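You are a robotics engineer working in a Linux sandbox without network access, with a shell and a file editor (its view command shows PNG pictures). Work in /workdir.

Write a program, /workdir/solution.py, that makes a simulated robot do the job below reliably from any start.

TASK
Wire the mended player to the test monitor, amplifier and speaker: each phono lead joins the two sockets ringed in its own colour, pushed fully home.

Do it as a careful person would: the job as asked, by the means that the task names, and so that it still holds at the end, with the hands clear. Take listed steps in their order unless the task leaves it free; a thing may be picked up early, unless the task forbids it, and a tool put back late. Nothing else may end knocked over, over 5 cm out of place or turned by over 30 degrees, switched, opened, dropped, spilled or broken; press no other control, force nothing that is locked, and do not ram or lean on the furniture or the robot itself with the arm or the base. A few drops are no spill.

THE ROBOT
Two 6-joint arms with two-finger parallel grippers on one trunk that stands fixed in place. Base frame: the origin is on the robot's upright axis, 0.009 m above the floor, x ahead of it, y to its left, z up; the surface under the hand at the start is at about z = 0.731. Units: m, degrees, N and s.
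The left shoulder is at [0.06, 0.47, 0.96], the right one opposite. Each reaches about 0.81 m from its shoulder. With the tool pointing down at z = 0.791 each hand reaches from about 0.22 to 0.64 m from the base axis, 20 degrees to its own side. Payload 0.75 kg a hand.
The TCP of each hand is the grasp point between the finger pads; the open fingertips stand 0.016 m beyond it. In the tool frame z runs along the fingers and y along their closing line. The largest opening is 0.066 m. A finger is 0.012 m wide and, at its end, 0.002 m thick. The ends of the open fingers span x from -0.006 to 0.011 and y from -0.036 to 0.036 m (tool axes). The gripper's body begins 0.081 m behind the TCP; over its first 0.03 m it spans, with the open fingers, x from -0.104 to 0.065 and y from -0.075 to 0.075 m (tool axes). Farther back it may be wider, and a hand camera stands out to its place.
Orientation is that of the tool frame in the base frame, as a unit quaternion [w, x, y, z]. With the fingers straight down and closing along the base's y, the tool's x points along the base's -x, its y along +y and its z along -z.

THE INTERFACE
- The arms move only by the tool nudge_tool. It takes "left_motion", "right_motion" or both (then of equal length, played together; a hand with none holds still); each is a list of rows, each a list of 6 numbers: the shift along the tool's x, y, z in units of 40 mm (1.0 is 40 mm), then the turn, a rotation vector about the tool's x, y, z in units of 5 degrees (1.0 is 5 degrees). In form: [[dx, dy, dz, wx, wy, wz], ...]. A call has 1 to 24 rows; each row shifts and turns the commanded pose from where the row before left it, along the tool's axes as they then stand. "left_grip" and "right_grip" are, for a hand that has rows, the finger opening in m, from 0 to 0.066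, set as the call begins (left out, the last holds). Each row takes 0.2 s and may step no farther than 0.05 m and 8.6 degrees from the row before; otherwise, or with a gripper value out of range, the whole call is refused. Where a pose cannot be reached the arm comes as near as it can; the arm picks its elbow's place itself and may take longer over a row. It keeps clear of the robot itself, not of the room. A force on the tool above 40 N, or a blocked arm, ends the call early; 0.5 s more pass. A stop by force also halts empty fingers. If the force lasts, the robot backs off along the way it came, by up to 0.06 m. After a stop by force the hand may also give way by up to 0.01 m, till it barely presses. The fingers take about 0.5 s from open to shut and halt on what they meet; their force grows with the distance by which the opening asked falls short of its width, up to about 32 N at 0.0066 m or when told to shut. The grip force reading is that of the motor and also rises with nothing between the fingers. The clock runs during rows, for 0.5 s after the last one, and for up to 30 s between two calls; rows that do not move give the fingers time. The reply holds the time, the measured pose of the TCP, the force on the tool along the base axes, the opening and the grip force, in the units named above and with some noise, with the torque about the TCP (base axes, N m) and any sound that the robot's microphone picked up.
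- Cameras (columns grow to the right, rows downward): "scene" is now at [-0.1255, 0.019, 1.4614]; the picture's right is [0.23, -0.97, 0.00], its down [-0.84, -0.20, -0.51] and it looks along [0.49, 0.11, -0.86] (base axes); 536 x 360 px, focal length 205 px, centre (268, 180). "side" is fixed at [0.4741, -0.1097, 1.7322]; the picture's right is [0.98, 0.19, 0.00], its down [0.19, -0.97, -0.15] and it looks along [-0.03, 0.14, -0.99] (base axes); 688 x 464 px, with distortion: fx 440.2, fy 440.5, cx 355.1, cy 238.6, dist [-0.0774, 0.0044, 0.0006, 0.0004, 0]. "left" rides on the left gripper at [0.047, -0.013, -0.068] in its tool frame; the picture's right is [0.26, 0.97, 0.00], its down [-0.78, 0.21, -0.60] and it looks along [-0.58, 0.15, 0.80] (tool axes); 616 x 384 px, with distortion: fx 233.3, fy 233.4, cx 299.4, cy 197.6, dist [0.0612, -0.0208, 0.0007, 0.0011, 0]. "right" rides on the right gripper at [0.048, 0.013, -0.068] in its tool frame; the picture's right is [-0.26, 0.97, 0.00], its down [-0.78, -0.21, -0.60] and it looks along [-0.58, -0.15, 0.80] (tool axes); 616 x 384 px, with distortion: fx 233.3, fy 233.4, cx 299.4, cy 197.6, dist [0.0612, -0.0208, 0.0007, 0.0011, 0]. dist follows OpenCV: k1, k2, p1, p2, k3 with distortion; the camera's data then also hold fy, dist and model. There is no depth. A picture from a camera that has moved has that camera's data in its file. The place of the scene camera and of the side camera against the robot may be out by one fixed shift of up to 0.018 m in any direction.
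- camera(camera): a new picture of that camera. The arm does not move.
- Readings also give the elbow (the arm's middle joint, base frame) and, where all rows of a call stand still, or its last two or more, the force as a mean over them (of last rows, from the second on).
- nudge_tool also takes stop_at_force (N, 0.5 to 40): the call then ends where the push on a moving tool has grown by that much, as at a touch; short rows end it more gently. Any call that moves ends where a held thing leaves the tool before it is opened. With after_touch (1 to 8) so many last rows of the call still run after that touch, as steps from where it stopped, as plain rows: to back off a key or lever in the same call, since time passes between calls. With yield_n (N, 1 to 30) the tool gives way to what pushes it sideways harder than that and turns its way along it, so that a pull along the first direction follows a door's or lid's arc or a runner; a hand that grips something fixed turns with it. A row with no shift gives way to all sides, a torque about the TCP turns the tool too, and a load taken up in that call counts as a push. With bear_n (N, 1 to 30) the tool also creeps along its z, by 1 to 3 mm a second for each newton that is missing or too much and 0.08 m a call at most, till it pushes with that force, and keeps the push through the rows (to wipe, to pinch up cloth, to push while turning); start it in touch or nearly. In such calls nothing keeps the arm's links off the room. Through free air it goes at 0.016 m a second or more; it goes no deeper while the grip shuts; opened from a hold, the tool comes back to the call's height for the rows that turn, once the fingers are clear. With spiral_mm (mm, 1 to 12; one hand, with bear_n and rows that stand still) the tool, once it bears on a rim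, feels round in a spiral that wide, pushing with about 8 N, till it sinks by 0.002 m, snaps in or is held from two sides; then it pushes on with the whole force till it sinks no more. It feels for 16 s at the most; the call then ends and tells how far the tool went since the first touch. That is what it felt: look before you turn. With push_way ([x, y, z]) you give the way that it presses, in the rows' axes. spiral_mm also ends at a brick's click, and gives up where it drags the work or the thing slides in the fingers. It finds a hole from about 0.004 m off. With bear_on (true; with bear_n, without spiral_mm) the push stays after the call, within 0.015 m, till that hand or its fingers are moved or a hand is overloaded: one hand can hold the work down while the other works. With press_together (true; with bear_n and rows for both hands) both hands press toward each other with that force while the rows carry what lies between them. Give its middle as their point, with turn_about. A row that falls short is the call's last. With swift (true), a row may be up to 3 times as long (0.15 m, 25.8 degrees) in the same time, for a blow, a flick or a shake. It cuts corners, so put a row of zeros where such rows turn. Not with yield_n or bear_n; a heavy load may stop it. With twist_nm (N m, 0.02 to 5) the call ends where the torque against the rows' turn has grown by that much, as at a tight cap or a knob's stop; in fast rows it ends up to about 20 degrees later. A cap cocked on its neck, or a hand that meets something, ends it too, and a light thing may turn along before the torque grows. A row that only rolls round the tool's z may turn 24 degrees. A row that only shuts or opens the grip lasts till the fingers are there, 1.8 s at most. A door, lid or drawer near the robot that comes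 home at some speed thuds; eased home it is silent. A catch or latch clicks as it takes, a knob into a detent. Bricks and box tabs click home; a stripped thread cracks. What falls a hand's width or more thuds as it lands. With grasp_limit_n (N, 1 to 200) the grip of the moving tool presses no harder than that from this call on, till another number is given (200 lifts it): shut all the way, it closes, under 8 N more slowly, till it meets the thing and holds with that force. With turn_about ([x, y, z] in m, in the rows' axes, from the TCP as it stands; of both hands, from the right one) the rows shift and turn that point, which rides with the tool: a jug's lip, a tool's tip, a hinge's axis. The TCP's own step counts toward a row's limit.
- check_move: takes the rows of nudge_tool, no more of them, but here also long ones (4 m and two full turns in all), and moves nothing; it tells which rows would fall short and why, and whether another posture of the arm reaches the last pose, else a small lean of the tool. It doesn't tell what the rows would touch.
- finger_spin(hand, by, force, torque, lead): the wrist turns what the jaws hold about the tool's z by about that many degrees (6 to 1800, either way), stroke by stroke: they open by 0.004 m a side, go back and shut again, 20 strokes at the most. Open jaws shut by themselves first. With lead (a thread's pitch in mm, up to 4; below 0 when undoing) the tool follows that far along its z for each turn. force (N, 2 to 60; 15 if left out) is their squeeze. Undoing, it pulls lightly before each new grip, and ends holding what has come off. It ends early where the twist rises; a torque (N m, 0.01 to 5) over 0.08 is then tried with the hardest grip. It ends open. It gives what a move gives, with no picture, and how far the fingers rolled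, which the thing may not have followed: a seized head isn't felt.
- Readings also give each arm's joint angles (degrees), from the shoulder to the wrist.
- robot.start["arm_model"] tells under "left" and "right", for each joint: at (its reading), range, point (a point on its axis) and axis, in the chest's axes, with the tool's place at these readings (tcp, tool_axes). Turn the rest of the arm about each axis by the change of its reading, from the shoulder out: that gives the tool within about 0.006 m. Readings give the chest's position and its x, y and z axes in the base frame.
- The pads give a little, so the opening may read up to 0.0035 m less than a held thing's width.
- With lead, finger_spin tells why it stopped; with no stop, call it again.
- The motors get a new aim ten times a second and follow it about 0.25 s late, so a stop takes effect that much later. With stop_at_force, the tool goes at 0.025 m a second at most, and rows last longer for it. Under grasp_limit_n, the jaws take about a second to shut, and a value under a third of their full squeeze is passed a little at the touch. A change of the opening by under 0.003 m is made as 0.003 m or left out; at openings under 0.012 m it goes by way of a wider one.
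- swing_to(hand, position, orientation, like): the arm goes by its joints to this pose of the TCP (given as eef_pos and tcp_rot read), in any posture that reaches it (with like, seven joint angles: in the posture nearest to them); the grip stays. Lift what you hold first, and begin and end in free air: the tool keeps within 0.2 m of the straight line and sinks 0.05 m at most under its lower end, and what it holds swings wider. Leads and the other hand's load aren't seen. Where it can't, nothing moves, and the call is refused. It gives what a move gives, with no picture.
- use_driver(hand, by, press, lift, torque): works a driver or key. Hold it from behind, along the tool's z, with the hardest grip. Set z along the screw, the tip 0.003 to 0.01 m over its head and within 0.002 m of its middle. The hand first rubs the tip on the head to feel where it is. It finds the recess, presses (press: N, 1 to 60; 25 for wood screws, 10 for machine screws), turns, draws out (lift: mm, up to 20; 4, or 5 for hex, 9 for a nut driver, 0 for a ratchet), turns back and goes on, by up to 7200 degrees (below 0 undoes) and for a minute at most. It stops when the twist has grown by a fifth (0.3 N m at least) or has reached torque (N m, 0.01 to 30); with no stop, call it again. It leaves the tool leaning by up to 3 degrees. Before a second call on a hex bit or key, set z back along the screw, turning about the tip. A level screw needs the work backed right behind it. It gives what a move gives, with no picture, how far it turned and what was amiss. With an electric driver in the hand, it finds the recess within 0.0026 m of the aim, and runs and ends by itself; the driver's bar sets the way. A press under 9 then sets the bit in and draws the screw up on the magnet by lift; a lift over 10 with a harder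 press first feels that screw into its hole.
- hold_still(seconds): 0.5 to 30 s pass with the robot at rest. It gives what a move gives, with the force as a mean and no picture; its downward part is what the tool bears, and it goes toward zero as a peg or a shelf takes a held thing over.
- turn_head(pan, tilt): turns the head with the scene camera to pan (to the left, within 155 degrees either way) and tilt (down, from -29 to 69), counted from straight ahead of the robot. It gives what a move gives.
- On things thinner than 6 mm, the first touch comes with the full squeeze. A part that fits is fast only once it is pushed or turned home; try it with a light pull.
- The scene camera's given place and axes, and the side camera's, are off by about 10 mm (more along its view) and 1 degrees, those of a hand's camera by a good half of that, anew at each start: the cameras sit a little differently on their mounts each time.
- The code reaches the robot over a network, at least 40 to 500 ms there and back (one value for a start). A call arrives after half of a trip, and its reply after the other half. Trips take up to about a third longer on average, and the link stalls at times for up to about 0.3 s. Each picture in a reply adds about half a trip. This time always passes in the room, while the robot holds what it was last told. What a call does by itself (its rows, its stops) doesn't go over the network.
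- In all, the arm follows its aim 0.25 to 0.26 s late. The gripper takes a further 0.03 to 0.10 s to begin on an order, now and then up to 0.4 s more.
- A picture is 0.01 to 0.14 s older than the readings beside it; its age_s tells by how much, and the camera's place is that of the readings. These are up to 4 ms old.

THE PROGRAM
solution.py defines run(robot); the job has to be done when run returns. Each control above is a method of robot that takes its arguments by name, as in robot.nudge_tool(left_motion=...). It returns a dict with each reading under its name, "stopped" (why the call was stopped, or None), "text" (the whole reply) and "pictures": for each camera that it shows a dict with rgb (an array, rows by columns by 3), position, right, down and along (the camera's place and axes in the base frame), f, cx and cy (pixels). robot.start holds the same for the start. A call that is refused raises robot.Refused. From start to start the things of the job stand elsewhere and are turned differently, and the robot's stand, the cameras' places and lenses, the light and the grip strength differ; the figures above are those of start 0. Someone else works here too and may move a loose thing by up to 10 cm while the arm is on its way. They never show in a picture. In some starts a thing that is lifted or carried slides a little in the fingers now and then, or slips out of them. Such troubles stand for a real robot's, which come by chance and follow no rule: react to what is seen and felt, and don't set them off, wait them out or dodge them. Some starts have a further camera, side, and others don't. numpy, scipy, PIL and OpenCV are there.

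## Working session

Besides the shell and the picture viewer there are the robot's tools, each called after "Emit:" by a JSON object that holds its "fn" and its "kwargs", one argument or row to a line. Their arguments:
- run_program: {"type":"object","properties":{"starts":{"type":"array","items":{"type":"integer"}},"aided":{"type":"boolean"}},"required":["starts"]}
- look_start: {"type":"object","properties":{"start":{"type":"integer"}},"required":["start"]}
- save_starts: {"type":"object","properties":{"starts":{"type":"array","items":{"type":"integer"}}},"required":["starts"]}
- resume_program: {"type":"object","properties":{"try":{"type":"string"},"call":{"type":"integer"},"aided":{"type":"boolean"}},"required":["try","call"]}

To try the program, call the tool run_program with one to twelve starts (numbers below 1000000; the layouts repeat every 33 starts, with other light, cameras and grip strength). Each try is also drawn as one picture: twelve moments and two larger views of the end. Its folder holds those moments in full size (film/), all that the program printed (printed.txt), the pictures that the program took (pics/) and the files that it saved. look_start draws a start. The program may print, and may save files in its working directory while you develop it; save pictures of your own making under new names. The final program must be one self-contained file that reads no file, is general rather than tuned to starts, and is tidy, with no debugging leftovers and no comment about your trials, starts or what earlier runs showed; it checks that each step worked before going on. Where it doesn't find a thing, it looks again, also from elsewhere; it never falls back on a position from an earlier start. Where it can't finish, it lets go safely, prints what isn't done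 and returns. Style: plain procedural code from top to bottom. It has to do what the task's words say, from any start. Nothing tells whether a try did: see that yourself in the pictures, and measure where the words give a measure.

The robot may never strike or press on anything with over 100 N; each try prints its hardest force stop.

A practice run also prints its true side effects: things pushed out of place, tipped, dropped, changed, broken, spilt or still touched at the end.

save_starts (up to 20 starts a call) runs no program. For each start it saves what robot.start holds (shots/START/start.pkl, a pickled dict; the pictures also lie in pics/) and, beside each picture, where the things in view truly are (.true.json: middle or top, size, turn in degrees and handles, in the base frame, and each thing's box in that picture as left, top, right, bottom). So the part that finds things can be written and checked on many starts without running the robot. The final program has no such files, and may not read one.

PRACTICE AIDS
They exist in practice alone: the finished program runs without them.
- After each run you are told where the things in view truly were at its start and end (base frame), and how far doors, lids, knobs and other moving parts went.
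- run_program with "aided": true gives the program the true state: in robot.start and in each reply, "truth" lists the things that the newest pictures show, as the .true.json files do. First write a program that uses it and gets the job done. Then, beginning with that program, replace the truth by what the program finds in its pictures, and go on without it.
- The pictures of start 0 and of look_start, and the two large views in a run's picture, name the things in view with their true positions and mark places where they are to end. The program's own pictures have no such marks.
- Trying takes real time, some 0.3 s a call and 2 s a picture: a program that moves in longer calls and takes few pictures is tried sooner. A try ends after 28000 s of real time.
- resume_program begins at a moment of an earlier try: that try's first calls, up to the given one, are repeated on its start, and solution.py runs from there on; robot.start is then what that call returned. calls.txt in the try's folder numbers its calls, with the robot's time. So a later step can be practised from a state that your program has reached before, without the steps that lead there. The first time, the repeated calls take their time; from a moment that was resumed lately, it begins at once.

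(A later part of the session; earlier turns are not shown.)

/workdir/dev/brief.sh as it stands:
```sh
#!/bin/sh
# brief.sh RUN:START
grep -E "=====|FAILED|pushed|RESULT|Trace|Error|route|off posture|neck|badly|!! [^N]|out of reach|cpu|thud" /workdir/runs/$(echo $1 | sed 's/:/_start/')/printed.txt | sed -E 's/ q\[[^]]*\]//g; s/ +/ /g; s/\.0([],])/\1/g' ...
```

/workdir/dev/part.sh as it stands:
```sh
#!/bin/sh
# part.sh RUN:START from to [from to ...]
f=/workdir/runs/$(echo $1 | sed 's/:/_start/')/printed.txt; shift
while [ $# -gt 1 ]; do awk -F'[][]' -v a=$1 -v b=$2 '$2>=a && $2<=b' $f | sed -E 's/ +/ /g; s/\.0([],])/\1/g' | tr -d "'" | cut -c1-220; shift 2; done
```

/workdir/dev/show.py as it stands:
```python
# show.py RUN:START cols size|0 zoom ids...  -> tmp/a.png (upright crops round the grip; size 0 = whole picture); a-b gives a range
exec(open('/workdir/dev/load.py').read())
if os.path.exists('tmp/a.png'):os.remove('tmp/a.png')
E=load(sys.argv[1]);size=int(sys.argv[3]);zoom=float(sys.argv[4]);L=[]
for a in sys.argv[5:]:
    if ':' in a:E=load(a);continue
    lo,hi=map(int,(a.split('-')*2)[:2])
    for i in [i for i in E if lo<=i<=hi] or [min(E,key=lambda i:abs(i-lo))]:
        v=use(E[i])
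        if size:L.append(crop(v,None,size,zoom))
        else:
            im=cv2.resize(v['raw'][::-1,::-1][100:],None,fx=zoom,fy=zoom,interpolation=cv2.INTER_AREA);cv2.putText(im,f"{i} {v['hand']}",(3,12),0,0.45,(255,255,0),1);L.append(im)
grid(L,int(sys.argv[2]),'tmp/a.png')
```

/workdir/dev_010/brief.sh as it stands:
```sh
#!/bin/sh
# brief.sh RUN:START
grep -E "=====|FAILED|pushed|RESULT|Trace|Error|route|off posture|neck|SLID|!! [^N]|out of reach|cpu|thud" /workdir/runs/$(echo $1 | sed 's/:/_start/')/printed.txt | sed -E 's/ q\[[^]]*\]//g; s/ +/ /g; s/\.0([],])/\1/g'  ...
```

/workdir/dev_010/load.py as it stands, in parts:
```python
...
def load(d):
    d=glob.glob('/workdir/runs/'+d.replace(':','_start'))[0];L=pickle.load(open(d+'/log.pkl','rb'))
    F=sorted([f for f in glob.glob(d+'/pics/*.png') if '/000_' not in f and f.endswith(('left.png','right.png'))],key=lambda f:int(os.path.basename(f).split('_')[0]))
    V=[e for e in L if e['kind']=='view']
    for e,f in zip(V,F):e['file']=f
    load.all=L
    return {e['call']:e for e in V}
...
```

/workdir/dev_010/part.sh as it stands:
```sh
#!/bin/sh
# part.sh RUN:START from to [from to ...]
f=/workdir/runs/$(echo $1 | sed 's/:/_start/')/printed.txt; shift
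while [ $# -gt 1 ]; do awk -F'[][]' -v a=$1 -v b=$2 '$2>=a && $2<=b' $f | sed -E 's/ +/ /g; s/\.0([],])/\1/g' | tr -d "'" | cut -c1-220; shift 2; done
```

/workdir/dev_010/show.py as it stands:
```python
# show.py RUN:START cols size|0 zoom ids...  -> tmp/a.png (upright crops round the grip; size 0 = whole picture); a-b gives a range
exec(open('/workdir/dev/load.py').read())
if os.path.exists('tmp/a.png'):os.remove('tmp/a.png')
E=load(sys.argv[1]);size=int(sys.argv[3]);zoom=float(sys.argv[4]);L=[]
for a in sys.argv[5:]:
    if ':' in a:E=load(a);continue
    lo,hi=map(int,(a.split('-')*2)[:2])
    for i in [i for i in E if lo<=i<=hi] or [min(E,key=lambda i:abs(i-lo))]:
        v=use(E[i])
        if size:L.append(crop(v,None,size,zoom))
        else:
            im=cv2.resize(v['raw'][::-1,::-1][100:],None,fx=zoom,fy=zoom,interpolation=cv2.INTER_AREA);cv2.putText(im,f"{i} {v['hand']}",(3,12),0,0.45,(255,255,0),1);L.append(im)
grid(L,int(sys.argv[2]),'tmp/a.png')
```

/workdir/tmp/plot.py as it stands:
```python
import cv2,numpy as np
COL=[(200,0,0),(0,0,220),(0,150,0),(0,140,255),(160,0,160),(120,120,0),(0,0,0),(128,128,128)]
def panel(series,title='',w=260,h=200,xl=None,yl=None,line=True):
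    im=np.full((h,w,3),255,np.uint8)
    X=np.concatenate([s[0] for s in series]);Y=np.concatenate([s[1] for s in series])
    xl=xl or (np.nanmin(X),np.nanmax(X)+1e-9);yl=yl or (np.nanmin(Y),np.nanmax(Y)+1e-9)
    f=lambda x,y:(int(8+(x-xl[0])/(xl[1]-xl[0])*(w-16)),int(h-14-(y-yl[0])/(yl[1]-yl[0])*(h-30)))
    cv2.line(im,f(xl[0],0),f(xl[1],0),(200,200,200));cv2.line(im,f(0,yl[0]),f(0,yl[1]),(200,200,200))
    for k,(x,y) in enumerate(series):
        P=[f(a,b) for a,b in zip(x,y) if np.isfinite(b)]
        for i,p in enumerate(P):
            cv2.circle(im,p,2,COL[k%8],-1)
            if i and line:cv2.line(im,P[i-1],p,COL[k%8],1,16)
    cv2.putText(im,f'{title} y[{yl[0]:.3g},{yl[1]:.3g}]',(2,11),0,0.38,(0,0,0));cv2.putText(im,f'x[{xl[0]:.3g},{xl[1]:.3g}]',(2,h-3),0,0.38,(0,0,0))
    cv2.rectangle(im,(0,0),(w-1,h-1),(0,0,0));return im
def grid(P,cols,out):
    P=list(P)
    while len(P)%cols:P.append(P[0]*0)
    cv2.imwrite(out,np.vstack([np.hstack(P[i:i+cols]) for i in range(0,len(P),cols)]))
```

Emit:
{"fn": "run_program", "kwargs": {
  "starts": [1,2,3,4,5,6,7,9],
  "aided": true
}}

```text
start 1: the program ran to its end; ended at 1387 s after 702 calls; force stops 0; side effects: none; picture: runs/011_start1/film.png
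truly, at the start (base frame, m): yellow phono lead middle [0.317, 0.156, 0.737]; yellow phono plug middle [0.312, 0.016, 0.738], turned -169.0 degrees; yellow phono plug middle [0.355, 0.024, 0.738], turned 9.0 degrees; white phono lead middle [0.306, 0.209, 0.735]; white phono plug middle [0.386, 0.093, 0.739], turned -172.0 degrees; white phono plug middle [0.416, 0.125, 0.738], turned -141.0 degrees; red phono lead middle [0.408, -0.179, 0.735]; red phono plug middle [0.343, -0.053, 0.738], turned -3.0 degrees; red phono plug middle [0.387, -0.054, 0.738], turned -179.0 degrees; blue phono lead middle [0.326, -0.271, 0.735]; blue phono plug middle [0.3, -0.134, 0.738], turned -178.0 degrees; blue phono plug middle [0.344, -0.133, 0.738], turned -178.0 degrees; test speaker middle [0.615, -0.364, 0.834], turned -91.0 degrees; test amplifier middle [0.63, -0.158, 0.776], turned -83.0 degrees; test monitor middle [0.57, 0.323, 0.829], turned -83.0 degrees; mended player middle [0.6, 0.095, 0.767], turned -83.0 degrees
truly, at the end (base frame, m): yellow phono lead middle [0.433, 0.127, 0.771]; yellow phono plug middle [0.473, 0.275, 0.768], turned 98.0 degrees; yellow phono plug middle [0.489, 0.158, 0.768], turned -79.0 degrees; white phono lead middle [0.426, 0.029, 0.762]; white phono plug middle [0.5, 0.068, 0.768], turned -88.0 degrees; white phono plug middle [0.519, -0.101, 0.768], turned 97.0 degrees; red phono lead middle [0.46, -0.134, 0.75]; red phono plug middle [0.526, -0.16, 0.768], turned 99.0 degrees; red phono plug middle [0.507, 0.008, 0.768], turned -88.0 degrees; blue phono lead middle [0.399, -0.297, 0.748]; blue phono plug middle [0.514, -0.35, 0.768], turned 111.0 degrees; blue phono plug middle [0.536, -0.24, 0.768], turned 103.0 degrees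; test monitor middle [0.57, 0.323, 0.829], turned -83.0 degrees; test speaker middle [0.617, -0.364, 0.834], turned -92.0 degrees; blue cloth middle [0.464, 0.702, 0.753], its own corners [[0.599, 0.669, 0.733], [0.545, 0.739, 0.733], [0.394, 0.757, 0.733], [0.344, 0.607, 0.754]], 28% lying open

start 2: the program ran to its end; ended at 1329 s after 626 calls; force stops 0; side effects: none; picture: runs/011_start2/film.png
truly, at the start (base frame, m): yellow phono lead middle [0.286, 0.278, 0.741]; yellow phono plug middle [0.301, 0.14, 0.745], turned 14.0 degrees; yellow phono plug middle [0.344, 0.151, 0.745], turned 11.0 degrees; white phono lead middle [0.462, 0.261, 0.742]; white phono plug middle [0.407, 0.133, 0.745], turned 166.0 degrees; white phono plug middle [0.45, 0.122, 0.745], turned 166.0 degrees; red phono lead middle [0.345, -0.108, 0.741]; red phono plug middle [0.321, 0.031, 0.745], turned -22.0 degrees; red phono plug middle [0.362, 0.015, 0.745], turned 161.0 degrees; blue phono lead middle [0.321, -0.293, 0.741]; blue phono plug middle [0.253, -0.172, 0.745], turned -159.0 degrees; blue phono plug middle [0.294, -0.156, 0.745], turned -159.0 degrees; mended player middle [0.584, 0.067, 0.773], turned -92.0 degrees; test monitor middle [0.588, 0.297, 0.835], turned -92.0 degrees; test amplifier middle [0.575, -0.188, 0.782], turned -92.0 degrees; test speaker middle [0.567, -0.377, 0.84], turned -92.0 degrees
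truly, at the end (base frame, m): yellow phono lead middle [0.351, 0.217, 0.755]; yellow phono plug middle [0.483, 0.146, 0.775], turned -131.0 degrees; yellow phono plug middle [0.486, 0.264, 0.775], turned -84.0 degrees; white phono lead middle [0.435, 0.014, 0.751]; white phono plug middle [0.48, 0.056, 0.775], turned 86.0 degrees; white phono plug middle [0.473, -0.113, 0.774], turned -86.0 degrees; red phono lead middle [0.389, -0.121, 0.758]; red phono plug middle [0.471, -0.173, 0.775], turned 89.0 degrees; red phono plug middle [0.478, -0.004, 0.774], turned -94.0 degrees; blue phono lead middle [0.368, -0.34, 0.754]; blue phono plug middle [0.468, -0.253, 0.775], turned -94.0 degrees; blue phono plug middle [0.463, -0.363, 0.774], turned -137.0 degrees; test speaker middle [0.567, -0.377, 0.84], turned -92.0 degrees; test monitor middle [0.588, 0.297, 0.835], turned -92.0 degrees; test amplifier middle [0.575, -0.187, 0.782], turned -92.0 degrees

start 3: the program ran to its end; ended at 1553 s after 686 calls; force stops 0; side effects: none; picture: runs/011_start3/film.png
truly, at the start (base frame, m): yellow phono lead middle [0.338, 0.253, 0.739]; yellow phono plug middle [0.264, 0.133, 0.741], turned 157.0 degrees; yellow phono plug middle [0.305, 0.119, 0.741], turned 153.0 degrees; white phono lead middle [0.362, 0.229, 0.738]; white phono plug middle [0.378, 0.089, 0.741], turned -165.0 degrees; white phono plug middle [0.42, 0.104, 0.741], turned -165.0 degrees; red phono lead middle [0.382, -0.202, 0.737]; red phono plug middle [0.364, -0.064, 0.741], turned -1.0 degrees; red phono plug middle [0.408, -0.065, 0.741], turned -180.0 degrees; blue phono lead middle [0.359, -0.288, 0.738]; blue phono plug middle [0.287, -0.166, 0.741], turned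 -157.0 degrees; blue phono plug middle [0.328, -0.156, 0.741], turned -174.0 degrees; test monitor middle [0.544, 0.352, 0.831], turned -85.0 degrees; test amplifier middle [0.587, -0.132, 0.778], turned -85.0 degrees; mended player middle [0.567, 0.123, 0.769], turned -85.0 degrees
truly, at the end (base frame, m): yellow phono lead middle [0.383, 0.177, 0.758]; yellow phono plug middle [0.446, 0.308, 0.77], turned -77.0 degrees; yellow phono plug middle [0.458, 0.189, 0.77], turned 90.0 degrees; white phono lead middle [0.415, 0.031, 0.761]; white phono plug middle [0.453, 0.117, 0.741], turned -60.0 degrees; white phono plug middle [0.477, -0.071, 0.77], turned 95.0 degrees; red phono lead middle [0.347, -0.058, 0.748]; red phono plug middle [0.47, 0.039, 0.77], turned -90.0 degrees; red phono plug middle [0.482, -0.131, 0.77], turned 99.0 degrees; blue phono lead middle [0.39, -0.317, 0.752]; blue phono plug middle [0.471, -0.322, 0.77], turned 88.0 degrees; blue phono plug middle [0.489, -0.211, 0.77], turned 101.0 degrees; test monitor middle [0.544, 0.352, 0.831], turned -85.0 degrees; test speaker middle [0.574, -0.339, 0.836], turned -93.0 degrees

start 4: the program ran to its end; ended at 1927 s after 975 calls; force stops 1, the hardest at 64 N; side effects: none; picture: runs/011_start4/film.png
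truly, at the start (base frame, m): yellow phono lead middle [0.341, 0.305, 0.747]; yellow phono plug middle [0.316, 0.168, 0.751], turned -2.0 degrees; yellow phono plug middle [0.36, 0.167, 0.751], turned -5.0 degrees; white phono lead middle [0.525, 0.222, 0.747]; white phono plug middle [0.429, 0.121, 0.751], turned 146.0 degrees; white phono plug middle [0.465, 0.096, 0.751], turned -35.0 degrees; red phono lead middle [0.466, -0.148, 0.747]; red phono plug middle [0.418, -0.018, 0.751], turned 11.0 degrees; red phono plug middle [0.461, -0.009, 0.751], turned 10.0 degrees; blue phono lead middle [0.346, -0.285, 0.747]; blue phono plug middle [0.277, -0.164, 0.751], turned -158.0 degrees; blue phono plug middle [0.318, -0.148, 0.751], turned -158.0 degrees; mended player middle [0.6, 0.063, 0.779], turned -92.0 degrees; test amplifier middle [0.591, -0.192, 0.788], turned -92.0 degrees; test monitor middle [0.604, 0.293, 0.841], turned -92.0 degrees; test speaker middle [0.568, -0.386, 0.846], turned -90.0 degrees
truly, at the end (base frame, m): yellow phono lead middle [0.413, 0.26, 0.758]; yellow phono plug middle [0.496, 0.273, 0.78], turned 80.0 degrees; yellow phono plug middle [0.498, 0.143, 0.78], turned 77.0 degrees; white phono lead middle [0.482, 0.157, 0.757]; white phono plug middle [0.429, 0.068, 0.751], turned 113.0 degrees; white phono plug middle [0.493, 0.052, 0.781], turned 88.0 degrees; red phono lead middle [0.371, -0.101, 0.772]; red phono plug middle [0.486, -0.177, 0.78], turned 88.0 degrees; red phono plug middle [0.49, -0.007, 0.78], turned 85.0 degrees; blue phono lead middle [0.365, -0.321, 0.755]; blue phono plug middle [0.472, -0.375, 0.781], turned 86.0 degrees; blue phono plug middle [0.317, -0.149, 0.751], turned -166.0 degrees; test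 speaker middle [0.576, -0.387, 0.846], turned -91.0 degrees; test monitor middle [0.6, 0.298, 0.841], turned -96.0 degrees; test amplifier middle [0.59, -0.191, 0.788], turned -92.0 degrees

start 5: the program ran to its end; ended at 1894 s after 861 calls; force stops 1, the hardest at 40 N; side effects: none; picture: runs/011_start5/film.png
truly, at the start (base frame, m): yellow phono lead middle [0.296, 0.171, 0.739]; yellow phono plug middle [0.305, 0.032, 0.743], turned 12.0 degrees; yellow phono plug middle [0.348, 0.041, 0.743], turned 9.0 degrees; white phono lead middle [0.404, 0.095, 0.739]; white phono plug middle [0.461, -0.032, 0.743], turned -146.0 degrees; white phono plug middle [0.497, -0.008, 0.743], turned 29.0 degrees; red phono lead middle [0.517, -0.32, 0.739]; red phono plug middle [0.484, -0.185, 0.743], turned 3.0 degrees; red phono plug middle [0.528, -0.181, 0.743], turned -171.0 degrees; blue phono lead middle [0.221, -0.15, 0.72]; blue phono plug middle [0.258, -0.019, 0.743], turned 152.0 degrees; blue phono plug middle [0.296, -0.04, 0.743], turned 150.0 degrees; test amplifier middle [0.669, -0.16, 0.78], turned -84.0 degrees; test speaker middle [0.679, -0.357, 0.838], turned -83.0 degrees
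truly, at the end (base frame, m): yellow phono lead middle [0.404, 0.229, 0.753]; yellow phono plug middle [0.514, 0.275, 0.773], turned 120.0 degrees; yellow phono plug middle [0.529, 0.157, 0.772], turned -50.0 degrees; white phono lead middle [0.411, -0.024, 0.752]; white phono plug middle [0.543, -0.095, 0.772], turned -58.0 degrees; white phono plug middle [0.539, 0.067, 0.772], turned -78.0 degrees; red phono lead middle [0.454, -0.084, 0.765]; red phono plug middle [0.549, -0.155, 0.772], turned 101.0 degrees; red phono plug middle [0.546, 0.008, 0.773], turned -82.0 degrees; blue phono lead middle [0.446, -0.315, 0.748]; blue phono plug middle [0.575, -0.358, 0.772], turned 96.0 degrees; blue phono plug middle [0.556, -0.235, 0.772], turned 95.0 degrees; test monitor middle [0.611, 0.321, 0.833], turned -84.0 degrees; test speaker middle [0.679, -0.357, 0.838], turned -83.0 degrees

start 6: the program ran to its end; ended at 2774 s after 1208 calls; force stops 22, the hardest at 50 N; side effects: none; picture: runs/011_start6/film.png
truly, at the start (base frame, m): yellow phono lead middle [0.3, 0.209, 0.74]; yellow phono plug middle [0.288, 0.07, 0.744], turned 3.0 degrees; yellow phono plug middle [0.332, 0.073, 0.744], turned 0.0 degrees; white phono lead middle [0.464, -0.006, 0.74]; white phono plug middle [0.371, -0.11, 0.744], turned 150.0 degrees; white phono plug middle [0.409, -0.133, 0.744], turned 148.0 degrees; red phono lead middle [0.357, -0.373, 0.74]; red phono plug middle [0.359, -0.233, 0.744], turned -12.0 degrees; red phono plug middle [0.402, -0.241, 0.744], turned 174.0 degrees; blue phono lead middle [0.214, -0.222, 0.74]; blue phono plug middle [0.21, -0.083, 0.744], turned 173.0 degrees; blue phono plug middle [0.254, -0.088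, 0.744], turned 173.0 degrees; test speaker middle [0.556, -0.478, 0.839], turned -95.0 degrees; test amplifier middle [0.573, -0.288, 0.781], turned -95.0 degrees; test monitor middle [0.591, 0.21, 0.834], turned -91.0 degrees; mended player middle [0.594, -0.034, 0.772], turned -95.0 degrees
truly, at the end (base frame, m): yellow phono lead middle [0.381, 0.066, 0.75]; yellow phono plug middle [0.489, 0.176, 0.773], turned 76.0 degrees; yellow phono plug middle [0.357, 0.075, 0.746], turned -49.0 degrees; white phono lead middle [0.454, -0.095, 0.809]; white phono plug middle [0.428, -0.043, 0.773], turned -96.0 degrees; white phono plug middle [0.469, -0.217, 0.774], turned 94.0 degrees; red phono lead middle [0.322, -0.208, 0.751]; red phono plug middle [0.424, -0.103, 0.773], turned -97.0 degrees; red phono plug middle [0.47, -0.274, 0.773], turned 97.0 degrees; blue phono lead middle [0.337, -0.403, 0.753]; blue phono plug middle [0.464, -0.355, 0.773], turned -100.0 degrees; blue phono plug middle [0.454, -0.459, 0.774], turned -96.0 degrees; test speaker middle [0.557, -0.478, 0.839], turned -95.0 degrees; test amplifier middle [0.574, -0.292, 0.781], turned -94.0 degrees; test monitor middle [0.591, 0.209, 0.834], turned -91.0 degrees; blue cloth middle [0.58, 0.588, 0.759], its own corners [[0.705, 0.529, 0.738], [0.666, 0.608, 0.738], [0.521, 0.656, 0.738], [0.443, 0.518, 0.76]], 28% lying open

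start 7: the program ran to its end; ended at 2078 s after 1034 calls; force stops 1, the hardest at 40 N; side effects: none; picture: runs/011_start7/film.png
truly, at the start (base frame, m): yellow phono lead middle [0.437, 0.257, 0.737]; yellow phono plug middle [0.329, 0.169, 0.741], turned -42.0 degrees; yellow phono plug middle [0.362, 0.14, 0.741], turned -46.0 degrees; white phono lead middle [0.542, 0.159, 0.737]; white phono plug middle [0.437, 0.067, 0.741], turned 142.0 degrees; white phono plug middle [0.471, 0.039, 0.741], turned 147.0 degrees; red phono lead middle [0.357, -0.266, 0.738]; red phono plug middle [0.36, -0.128, 0.741], turned 171.0 degrees; red phono plug middle [0.404, -0.134, 0.74], turned 170.0 degrees; blue phono lead middle [0.331, -0.379, 0.737]; blue phono plug middle [0.326, -0.239, 0.741], turned 173.0 degrees; blue phono plug middle [0.37, -0.245, 0.741], turned 176.0 degrees; test speaker middle [0.562, -0.469, 0.836], turned -97.0 degrees; mended player middle [0.606, -0.019, 0.769], turned -94.0 degrees; test monitor middle [0.62, 0.211, 0.831], turned -94.0 degrees; test amplifier middle [0.587, -0.273, 0.778], turned -94.0 degrees
truly, at the end (base frame, m): yellow phono lead middle [0.383, 0.124, 0.748]; yellow phono plug middle [0.508, 0.064, 0.77], turned 83.0 degrees; yellow phono plug middle [0.504, 0.189, 0.771], turned -78.0 degrees; white phono lead middle [0.503, 0.103, 0.742]; white phono plug middle [0.502, -0.026, 0.77], turned 86.0 degrees; white phono plug middle [0.428, 0.059, 0.741], turned -19.0 degrees; red phono lead middle [0.443, -0.248, 0.753]; red phono plug middle [0.484, -0.257, 0.77], turned 93.0 degrees; red phono plug middle [0.498, -0.087, 0.77], turned 95.0 degrees; blue phono lead middle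 [0.389, -0.393, 0.749]; blue phono plug middle [0.479, -0.335, 0.77], turned -177.0 degrees; blue phono plug middle [0.463, -0.446, 0.77], turned -104.0 degrees; test speaker middle [0.565, -0.469, 0.836], turned -97.0 degrees; test amplifier middle [0.589, -0.273, 0.778], turned -94.0 degrees; test monitor middle [0.609, 0.212, 0.831], turned -97.0 degrees

start 9: the program ran to its end; ended at 1396 s after 752 calls; force stops 0; side effects: none; picture: runs/011_start9/film.png
truly, at the start (base frame, m): yellow phono lead middle [0.28, 0.117, 0.741]; yellow phono plug middle [0.364, 0.01, 0.742], turned 43.0 degrees; yellow phono plug middle [0.396, 0.04, 0.742], turned 43.0 degrees; white phono lead middle [0.275, 0.222, 0.739]; white phono plug middle [0.298, 0.084, 0.742], turned -159.0 degrees; white phono plug middle [0.34, 0.098, 0.742], turned 19.0 degrees; red phono lead middle [0.417, -0.244, 0.739]; red phono plug middle [0.368, -0.114, 0.742], turned 9.0 degrees; red phono plug middle [0.411, -0.105, 0.742], turned -165.0 degrees; blue phono lead middle [0.277, -0.176, 0.739]; blue phono plug middle [0.194, -0.064, 0.742], turned -152.0 degrees; blue phono plug middle [0.233, -0.044, 0.742], turned -152.0 degrees; test monitor middle [0.488, 0.368, 0.833], turned -79.0 degrees; test amplifier middle [0.561, -0.129, 0.78], turned -84.0 degrees; mended player middle [0.535, 0.125, 0.771], turned -84.0 degrees; test speaker middle [0.571, -0.321, 0.838], turned -83.0 degrees
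truly, at the end (base frame, m): yellow phono lead middle [0.282, 0.222, 0.754]; yellow phono plug middle [0.424, 0.189, 0.772], turned 92.0 degrees; yellow phono plug middle [0.395, 0.314, 0.772], turned 97.0 degrees; white phono lead middle [0.312, 0.008, 0.75]; white phono plug middle [0.45, -0.071, 0.771], turned -77.0 degrees; white phono plug middle [0.433, 0.1, 0.772], turned -47.0 degrees; red phono lead middle [0.334, -0.064, 0.749]; red phono plug middle [0.456, -0.13, 0.772], turned -89.0 degrees; red phono plug middle [0.439, 0.04, 0.772], turned -85.0 degrees; blue phono lead middle [0.375, -0.28, 0.764]; blue phono plug middle [0.465, -0.21, 0.772], turned -87.0 degrees; blue phono plug middle [0.472, -0.326, 0.772], turned -83.0 degrees; test monitor middle [0.488, 0.368, 0.833], turned -79.0 degrees; test speaker middle [0.576, -0.322, 0.838], turned -82.0 degrees; mended player middle [0.536, 0.125, 0.771], turned -84.0 degrees; blue cloth middle [0.407, 0.734, 0.757], its own corners [[0.541, 0.699, 0.737], [0.489, 0.769, 0.737], [0.337, 0.79, 0.737], [0.285, 0.641, 0.758]], 28% lying open
```

```bash
cd /workdir; for s in 1 2 3 4 5 6 7 9; do echo "-- $s: $(grep -c 'pushed.*home' runs/011_start$s/printed.txt) home, $(grep -c '=====' runs/011_start$s/printed.txt) jobs"; sh dev/brief.sh 011:$s 110 | grep -vE "=====|home$|out of reach" | head -22; done
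```

```text
-- 1: 8 home, 14 jobs
[511] pushed 21 -6.012 4.891 [-4.1 -3.5 -0.5] stuck
[521] neck 1.7
[539] neck 1.9
[598] FAILED pick
[702] RESULT {3: home, 1: home, 2: home, 7: home, 5: home, 6: home, 0: home, 4: home}
[702] cpu 95.497
-- 2: 8 home, 10 jobs
[60] !! stopped in row 13 (left hand): the held thing left the tool; the commanded pose is now the measured on
[626] RESULT {4: home, 3: home, 2: home, 0: home, 5: home, 1: home, 6: home, 7: home}
[626] cpu 65.375
-- 3: 7 home, 11 jobs
[477] pushed 23 -6.166 4.613 [ 1.1 -8.4 -1.7] stuck
[599] neck 2.5
[608] pushed 8 -7.776 4.486 [-0.4 -6.7 0. ] missed
[609] neck 2.5
[635] neck 0.0
[666] pushed 30 29.691 8.192 [-3. -9.3 -0.1] stuck
[667] neck 0.0
[686] RESULT {5: home, 6: home, 0: home, 1: home, 3: home, 7: home, 4: home, 2: stuck}
[686] cpu 80.084
-- 4: 6 home, 24 jobs
[172] !! stopped in row 8 (left hand): the arm was blocked; the commanded pose is now the measured one [stoppe
[174] !! stopped in row 6 (left hand): the arm was blocked (hand on something outside); the commanded pose is 
[176] !! stopped in row 7 (left hand): the arm was blocked (hand on something outside); the commanded pose is 
[224] !! stopped in row 16 (left hand): the arm was blocked; the commanded pose is now the measured one [stopp
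[225] !! stopped in row 7 (left hand): the arm was blocked; the commanded pose is now the measured one [stoppe
[226] !! stopped in row 7 (left hand): the arm was blocked; the commanded pose is now the measured one [stoppe
[227] !! stopped in row 17 (left hand): the arm was blocked; the commanded pose is now the measured one [stopp
[228] !! stopped in row 14 (left hand): the arm was blocked; the commanded pose is now the measured one [stopp
[229] !! stopped in row 14 (left hand): the arm was blocked; the commanded pose is now the measured one [stopp
[230] !! stopped in row 14 (left hand): the arm was blocked; the commanded pose is now the measured one [stopp
[231] !! stopped in row 14 (left hand): the arm was blocked; the commanded pose is now the measured one [stopp
[232] !! stopped in row 14 (left hand): the arm was blocked; the commanded pose is now the measured one [stopp
[264] !! stopped in row 4 (left hand): the held thing left the tool; the commanded pose is now the measured on
[264] FAILED push
[300] !! stopped in row 1 (left hand): the force on the tool passed its limit at 64 N (the readings are from a
[625] !! stopped in row 7 (left hand): the held thing left the tool; the commanded pose is now the measured on
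[652] !! stopped in row 10 (left hand): the held thing left the tool; the commanded pose is now the measured o
[683] !! stopped in row 7 (left hand): the arm was blocked; the commanded pose is now the measured one [stoppe
[685] !! stopped in row 7 (left hand): the arm was blocked; the commanded pose is now the measured one [stoppe
[687] !! stopped in row 7 (left hand): the arm was blocked (hand on something outside); the commanded pose is 
[713] !! stopped in row 14 (left hand): the held thing left the tool; the commanded pose is now the measured o
[740] !! stopped in row 5 (left hand): the held thing left the tool; the commanded pose is now the measured on
-- 5: 8 home, 13 jobs
[551] pushed 18 -8.101 5.652 [-2.2 -0.3 -2.8] stuck
[723] FAILED pick
[747] !! stopped in row 6 (right hand): the force on the tool passed its limit at 40 N (the readings are from 
[747] FAILED push
[748] !! stopped in row 7 (right hand): the arm was blocked; the commanded pose is now the measured one [stopp
[861] RESULT {2: home, 4: home, 5: home, 1: home, 0: home, 6: home, 7: home, 3: home}
[861] cpu 73.798
-- 6: 5 home, 24 jobs
[251] !! stopped in row 4 (left hand): the force on the tool passed its limit at 40 N (the readings are from a
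[251] pushed 33 6.673 11.058 [-0.5 1. 3.2] missed
[254] FAILED push
[302] !! stopped in row 5 (right hand): the force on the tool passed its limit at 44 N (the readings are from 
[304] !! stopped in row 3 (right hand): the force on the tool passed its limit at 44 N (the readings are from 
[305] !! stopped in row 6 (right hand): the force on the tool passed its limit at 40 N (the readings are from 
[307] !! stopped in row 5 (right hand): the force on the tool passed its limit at 47 N (the readings are from 
[310] !! stopped in row 4 (right hand): the force on the tool passed its limit at 49 N (the readings are from 
[312] !! stopped in row 5 (right hand): the force on the tool passed its limit at 45 N (the readings are from 
[314] !! stopped in row 4 (right hand): the force on the tool passed its limit at 41 N (the readings are from 
[317] FAILED pick
[348] FAILED pick
[388] !! stopped in row 2 (right hand): the force on the tool passed its limit at 49 N (the readings are from 
[390] !! stopped in row 4 (right hand): the force on the tool passed its limit at 43 N (the readings are from 
[392] !! stopped in row 4 (right hand): the force on the tool passed its limit at 40 N (the readings are from 
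[396] !! stopped in row 3 (right hand): the force on the tool passed its limit at 43 N (the readings are from 
[399] !! stopped in row 3 (right hand): the force on the tool passed its limit at 45 N (the readings are from 
[402] FAILED pick
[427] !! stopped in row 3 (right hand): the force on the tool passed its limit at 41 N (the readings are from 
[548] badly held True
[548] FAILED push
[549] !! stopped in row 6 (left hand): the force on the tool passed its limit at 40 N (the readings are from a
-- 7: 7 home, 24 jobs
[59] !! stopped in row 3 (right hand): the held thing left the tool; the commanded pose is now the measured on
[90] !! stopped in row 4 (right hand): the held thing left the tool; the commanded pose is now the measured on
[144] !! stopped in row 22 (left hand): the arm was blocked; the commanded pose is now the measured one [stopp
[145] !! stopped in row 8 (left hand): the arm was blocked; the commanded pose is now the measured one [stoppe
[146] !! stopped in row 7 (left hand): the arm was blocked; the commanded pose is now the measured one [stoppe
[170] !! stopped in row 5 (right hand): the held thing left the tool; the commanded pose is now the measured o
[196] !! stopped in row 5 (right hand): the held thing left the tool; the commanded pose is now the measured o
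[220] !! stopped in row 4 (right hand): the held thing left the tool; the commanded pose is now the measured o
[339] !! stopped in row 19 (left hand): the arm was blocked; the commanded pose is now the measured one [stopp
[365] off posture [-56.4 60.1 50.6 32.7 63. -76.1] [-63.7 58.6 49.7 30.8 61.1 -76.4]
[366] !! stopped in row 4 (left hand): the arm was blocked; the commanded pose is now the measured one [stoppe
[368] !! stopped in row 8 (left hand): the arm was blocked; the commanded pose is now the measured one [stoppe
[370] !! stopped in row 7 (left hand): the arm was blocked; the commanded pose is now the measured one [stoppe
[478] FAILED pick
[832] pushed 21 -4.4 5.729 [-9.3 -1. 6.3] stuck
[844] neck 5.9
[861] neck 5.6
[898] !! stopped in row 3 (left hand): the force on the tool passed its limit at 40 N (the readings are from a
[906] !! stopped in row 10 (left hand): the held thing left the tool; the commanded pose is now the measured o
[927] !! stopped in row 16 (left hand): the arm was blocked; the commanded pose is now the measured one [stopp
[928] !! stopped in row 6 (left hand): the arm was blocked; the commanded pose is now the measured one [stoppe
[929] !! stopped in row 6 (left hand): the arm was blocked; the commanded pose is now the measured one [stoppe
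-- 9: 8 home, 10 jobs
[581] pushed 27 -8.224 4.529 [-0.1 -8.4 -1.5] stuck
[593] neck 2.0
[607] pushed 13 -8.338 4.505 [ -0.8 -10.7 -4.6] missed
[608] neck 2.0
[723] neck 5.5
[737] neck 4.8
[752] RESULT {5: home, 0: home, 2: home, 7: home, 1: home, 3: home, 6: home, 4: home}
[752] cpu 69.695
```

```bash
cd /workdir; sed -i 's/cut -c1-220/sed -E "s#; the commanded pose.*##; s#\\(the readings.*##; s#out of reach, appr.*#out of reach#" | cut -c1-220/' dev/part.sh; sh dev/part.sh 011:4 168 180 220 264 296 302 | grep -v "look\|held \["; rm tmp/a.png; python3 dev/show.py 011:4 3 0 0.8 173-182 233-263
```

```text
[172] !! stopped in row 8 (left hand): the arm was blocked
[174] !! stopped in row 6 (left hand): the arm was blocked (hand on something outside)
[176] !! stopped in row 7 (left hand): the arm was blocked (hand on something outside)
[221] shut 10.9 [ 0.1 -0.4 1.9] [ 0. 0.5 -0.9]
[224] !! stopped in row 16 (left hand): the arm was blocked
[225] !! stopped in row 7 (left hand): the arm was blocked
[226] !! stopped in row 7 (left hand): the arm was blocked
[227] !! stopped in row 17 (left hand): the arm was blocked
[228] !! stopped in row 14 (left hand): the arm was blocked
[229] !! stopped in row 14 (left hand): the arm was blocked
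[230] !! stopped in row 14 (left hand): the arm was blocked
[231] !! stopped in row 14 (left hand): the arm was blocked
[232] !! stopped in row 14 (left hand): the arm was blocked
[244] scan 7 of 7 y(305,177,-90 c0.2) r(334,-29,104) b(315,-144,111) w(394,224,127) w(329,193,146 c0.2) b(272,-164,117) y(348,180,-85 c0.4)
[244] ===== left 35/-30/0 c0.8 q[ -46 50 77 20 83 -151] (white, [394, 224], 127) -> left 35/None/0 c1.5 q[-53 46 77 43 42 -81] 2
[254] shut 10.9 [-2. 4.8 0.8] [4.4 5. 1. ]
[259] ring [ 0.3 -1. 0.9] 48 3
[264] !! stopped in row 4 (left hand): the held thing left the tool
[264] FAILED push
[300] !! stopped in row 1 (left hand): the force on the tool passed its limit at 64 N 
```

View /workdir/runs/011_start4/film.png

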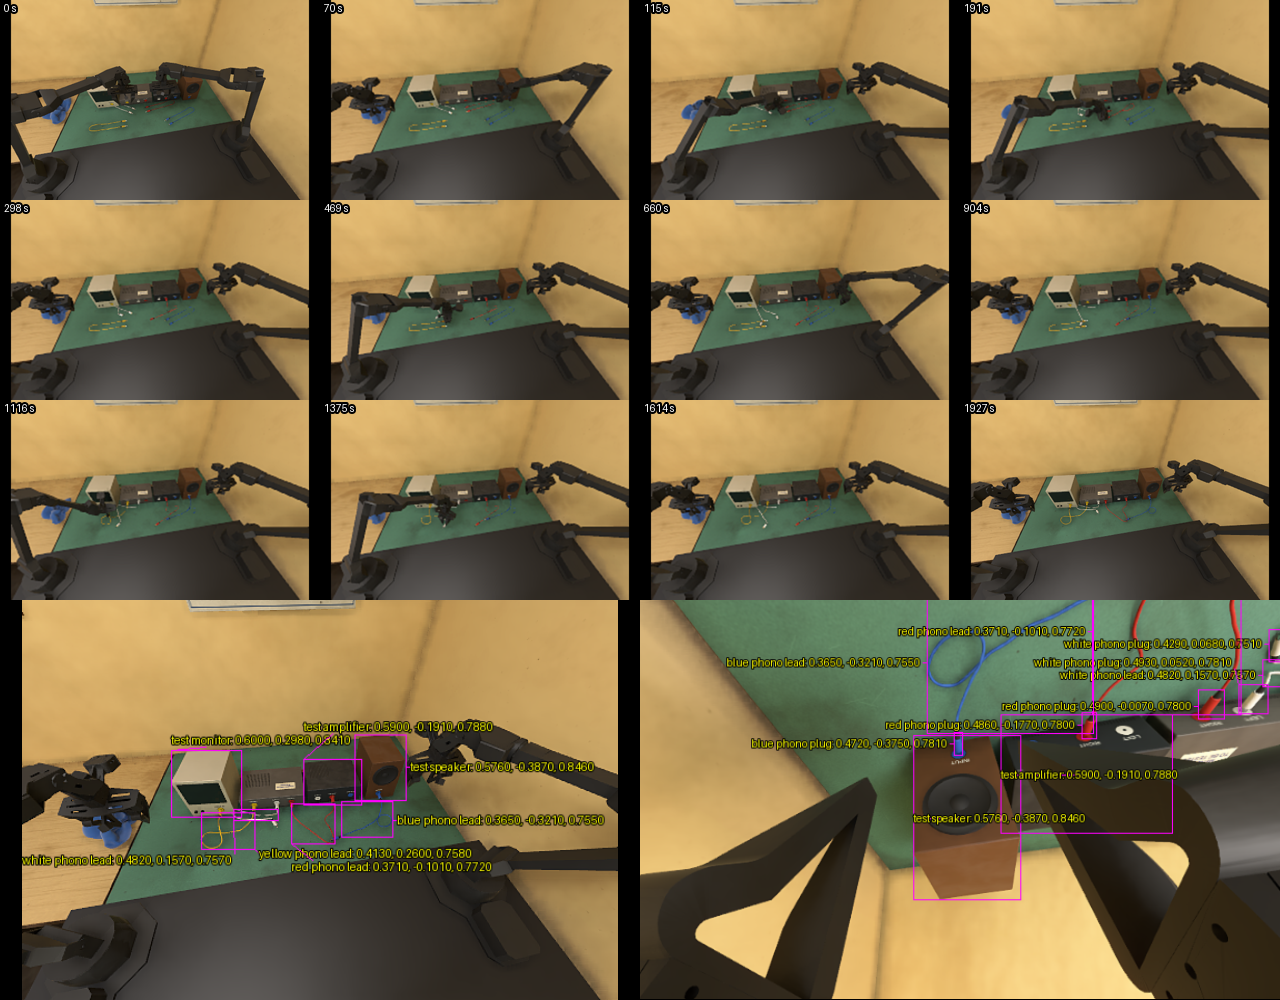

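```bash
cd /workdir && rm -f tmp/a.png; python3 dev/show.py 011:4 3 0 0.85 14-20 234-238 259 011:7 14-20 011:6 16-24 | head -3
```

```text
(no output)
```

View /workdir/tmp/a.png

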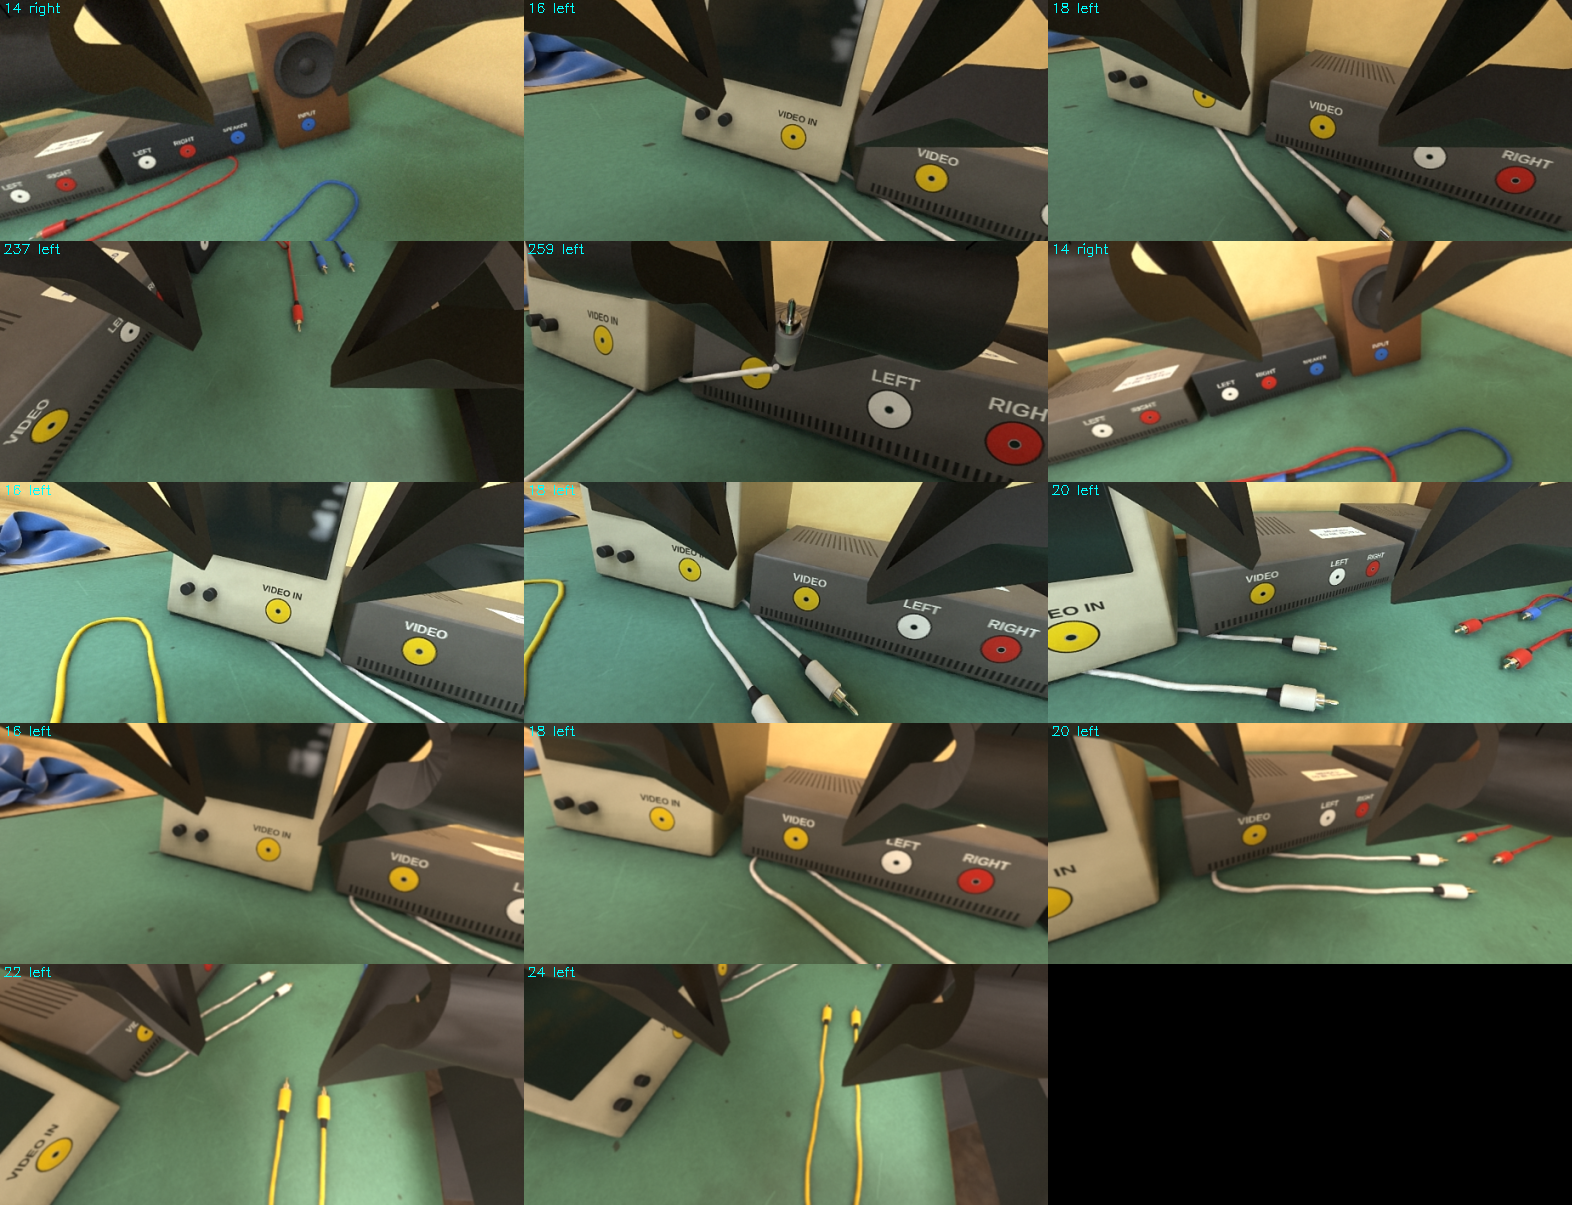

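```bash
cd /workdir; cat dev/layouts.py | head -20; cat > tmp/t21.py <<'E'
exec(open('/workdir/dev/load.py').read());np.set_printoptions(precision=0)
d=sys.argv[1];E=load(d);last=''
for i in sorted(E):
    if not int(sys.argv[4])<=i<=int(sys.argv[5]):continue
    T=E[i]['truth'] or []
    f=lambda n:[t for t in T if n in t['name']]
    L=f(sys.argv[2]+' phono lead');P=f(sys.argv[2]+' phono plug');D=f(sys.argv[3])
    if not L:continue
    s='lead %s size %s yaw %s'%(np.array(L[0]['centre'])*1000,np.array(L[0]['size'])*1000,L[0].get('yaw'))
    if s!=last:print(i,s,[tuple(int(1000*x) for x in t['centre']) for t in P],[(t['centre'],t['yaw'],t['tilt']) for t in D])
    last=s
print(L)
E
python3 tmp/t21.py 011:4 white monitor 0 330 | cut -c1-400
```

```text
# layout(i) -> sets BENCH from the truth and gives the plugs
import json
def layout(i):
    T={}
    for c in ['scene','side','left','right']:
        try:d=json.load(open(f'/workdir/shots/{i}/pics/000_{c}.true.json'))
        except: continue
        for t in d['things']: T[(t['name'],tuple(t['centre']))]=t
    D=np.full((4,3),np.nan)
    for t in T.values():
        for k,n in enumerate(DEVICE_NAMES):
            if n in t['name']:
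                yaw=np.radians(t['yaw']+90);D[k]=[*(np.array(t['centre'])-[.086,.09,.09,.0895][k]*direction(yaw))[:2],yaw];table=t['centre'][2]-t['size'][2]/2
    k=[k for k in (1,2,0,3) if np.isfinite(D[k,0])]
    if not k:return None
    k=k[0]
    for j in range(4):
        if np.isnan(D[j,0]):D[j]=D[k]+(DEVICE_PLACE[j]-DEVICE_PLACE[k])*np.array([-np.sin(D[k,2]),np.cos(D[k,2]),0])
    BENCH.update(devices=D,table=table,height=table+.037,filled=set())
    for h in HANDS:ARM[h].update(pin=FINGERTIP,errors=np.zeros(12))Traceback (most recent call last):
  File "/workdir/tmp/t21.py", line 9, in <module>
    s='lead %s size %s yaw %s'%(np.array(L[0]['centre'])*1000,np.array(L[0]['size'])*1000,L[0].get('yaw'))
                                                                       ~~~~^^^^^^^^
KeyError: 'size'
```

```bash
cd /workdir && python3 - <<'E'
import json
d=json.load(open('shots/4/pics/000_scene.true.json'))
for t in d['things']:
    if 'white phono lead' in t['name'] or 'monitor' in t['name']:print(t)
E
sed -i "s/s='lead %s size.*/s='lead %s'%(np.array(L[0]['centre'])*1000)/; s/^print(L)//" tmp/t21.py; python3 tmp/t21.py 011:4 white monitor 0 330 | cut -c1-200
```

```text
{'name': 'white phono lead', 'centre': [0.525, 0.222, 0.747], 'corners': [[0.443, 0.141, 0.751], [0.478, 0.116, 0.751], [0.597, 0.29, 0.746], [0.569, 0.313, 0.746]], 'top_z': 0.751, 'box': [186, 186, 216, 201]}
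{'name': 'test monitor', 'centre': [0.604, 0.293, 0.841], 'size': [0.17, 0.188, 0.193], 'yaw': -92.0, 'tilt': 0, 'foot_top_z': [0.744, 0.938], 'box': [137, 136, 196, 195]}
2 lead [525. 222. 747.] [(429, 121, 751), (465, 96, 751)] [([0.604, 0.293, 0.841], -92.0, 0)]
56 lead [526. 222. 749.] [(429, 121, 751), (470, 109, 788)] [([0.604, 0.293, 0.841], -92.0, 0)]
66 lead [517. 235. 748.] [(429, 121, 751), (418, 188, 752)] [([0.604, 0.293, 0.841], -92.0, 0)]
169 lead [518. 236. 757.] [(433, 127, 791), (423, 190, 760)] [([0.604, 0.293, 0.841], -92.0, 0)]
182 lead [515. 205. 749.] [(404, 96, 751), (437, 156, 754)] [([0.604, 0.293, 0.841], -92.0, 0)]
201 lead [515. 206. 753.] [(404, 96, 751), (442, 165, 792)] [([0.604, 0.293, 0.841], -92.0, 0)]
211 lead [501. 223. 749.] [(406, 100, 751), (397, 231, 757)] [([0.597, 0.3, 0.841], -97.0, 0)]
223 lead [503. 223. 757.] [(410, 105, 793), (400, 227, 757)] [([0.597, 0.3, 0.841], -97.0, 0)]
237 lead [488. 229. 751.] [(338, 189, 753), (403, 220, 754)] [([0.597, 0.3, 0.841], -97.0, 0)]
253 lead [488. 228. 750.] [(338, 189, 753), (403, 218, 752)] [([0.597, 0.3, 0.841], -97.0, 0)]
256 lead [489. 229. 754.] [(338, 189, 753), (417, 232, 791)] [([0.597, 0.3, 0.841], -97.0, 0)]
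259 lead [496. 215. 756.] [(338, 189, 753), (473, 111, 823)] [([0.597, 0.3, 0.841], -97.0, 0)]
261 lead [497. 214. 751.] [(338, 189, 753), (477, 101, 782)] [([0.597, 0.3, 0.841], -97.0, 0)]
263 lead [498. 210. 750.] [(338, 190, 753), (497, 79, 771)] [([0.597, 0.3, 0.841], -97.0, 0)]
268 lead [497. 211. 750.] [(338, 190, 753), (483, 91, 751)] [([0.597, 0.3, 0.841], -97.0, 0)]
295 lead [498. 212. 754.] [(338, 190, 753), (480, 103, 787)] [([0.597, 0.3, 0.841], -97.0, 0)]
304 lead [464. 190. 751.] [(338, 190, 753), (372, 71, 751)] [([0.597, 0.299, 0.841], -97.0, 0)]
```

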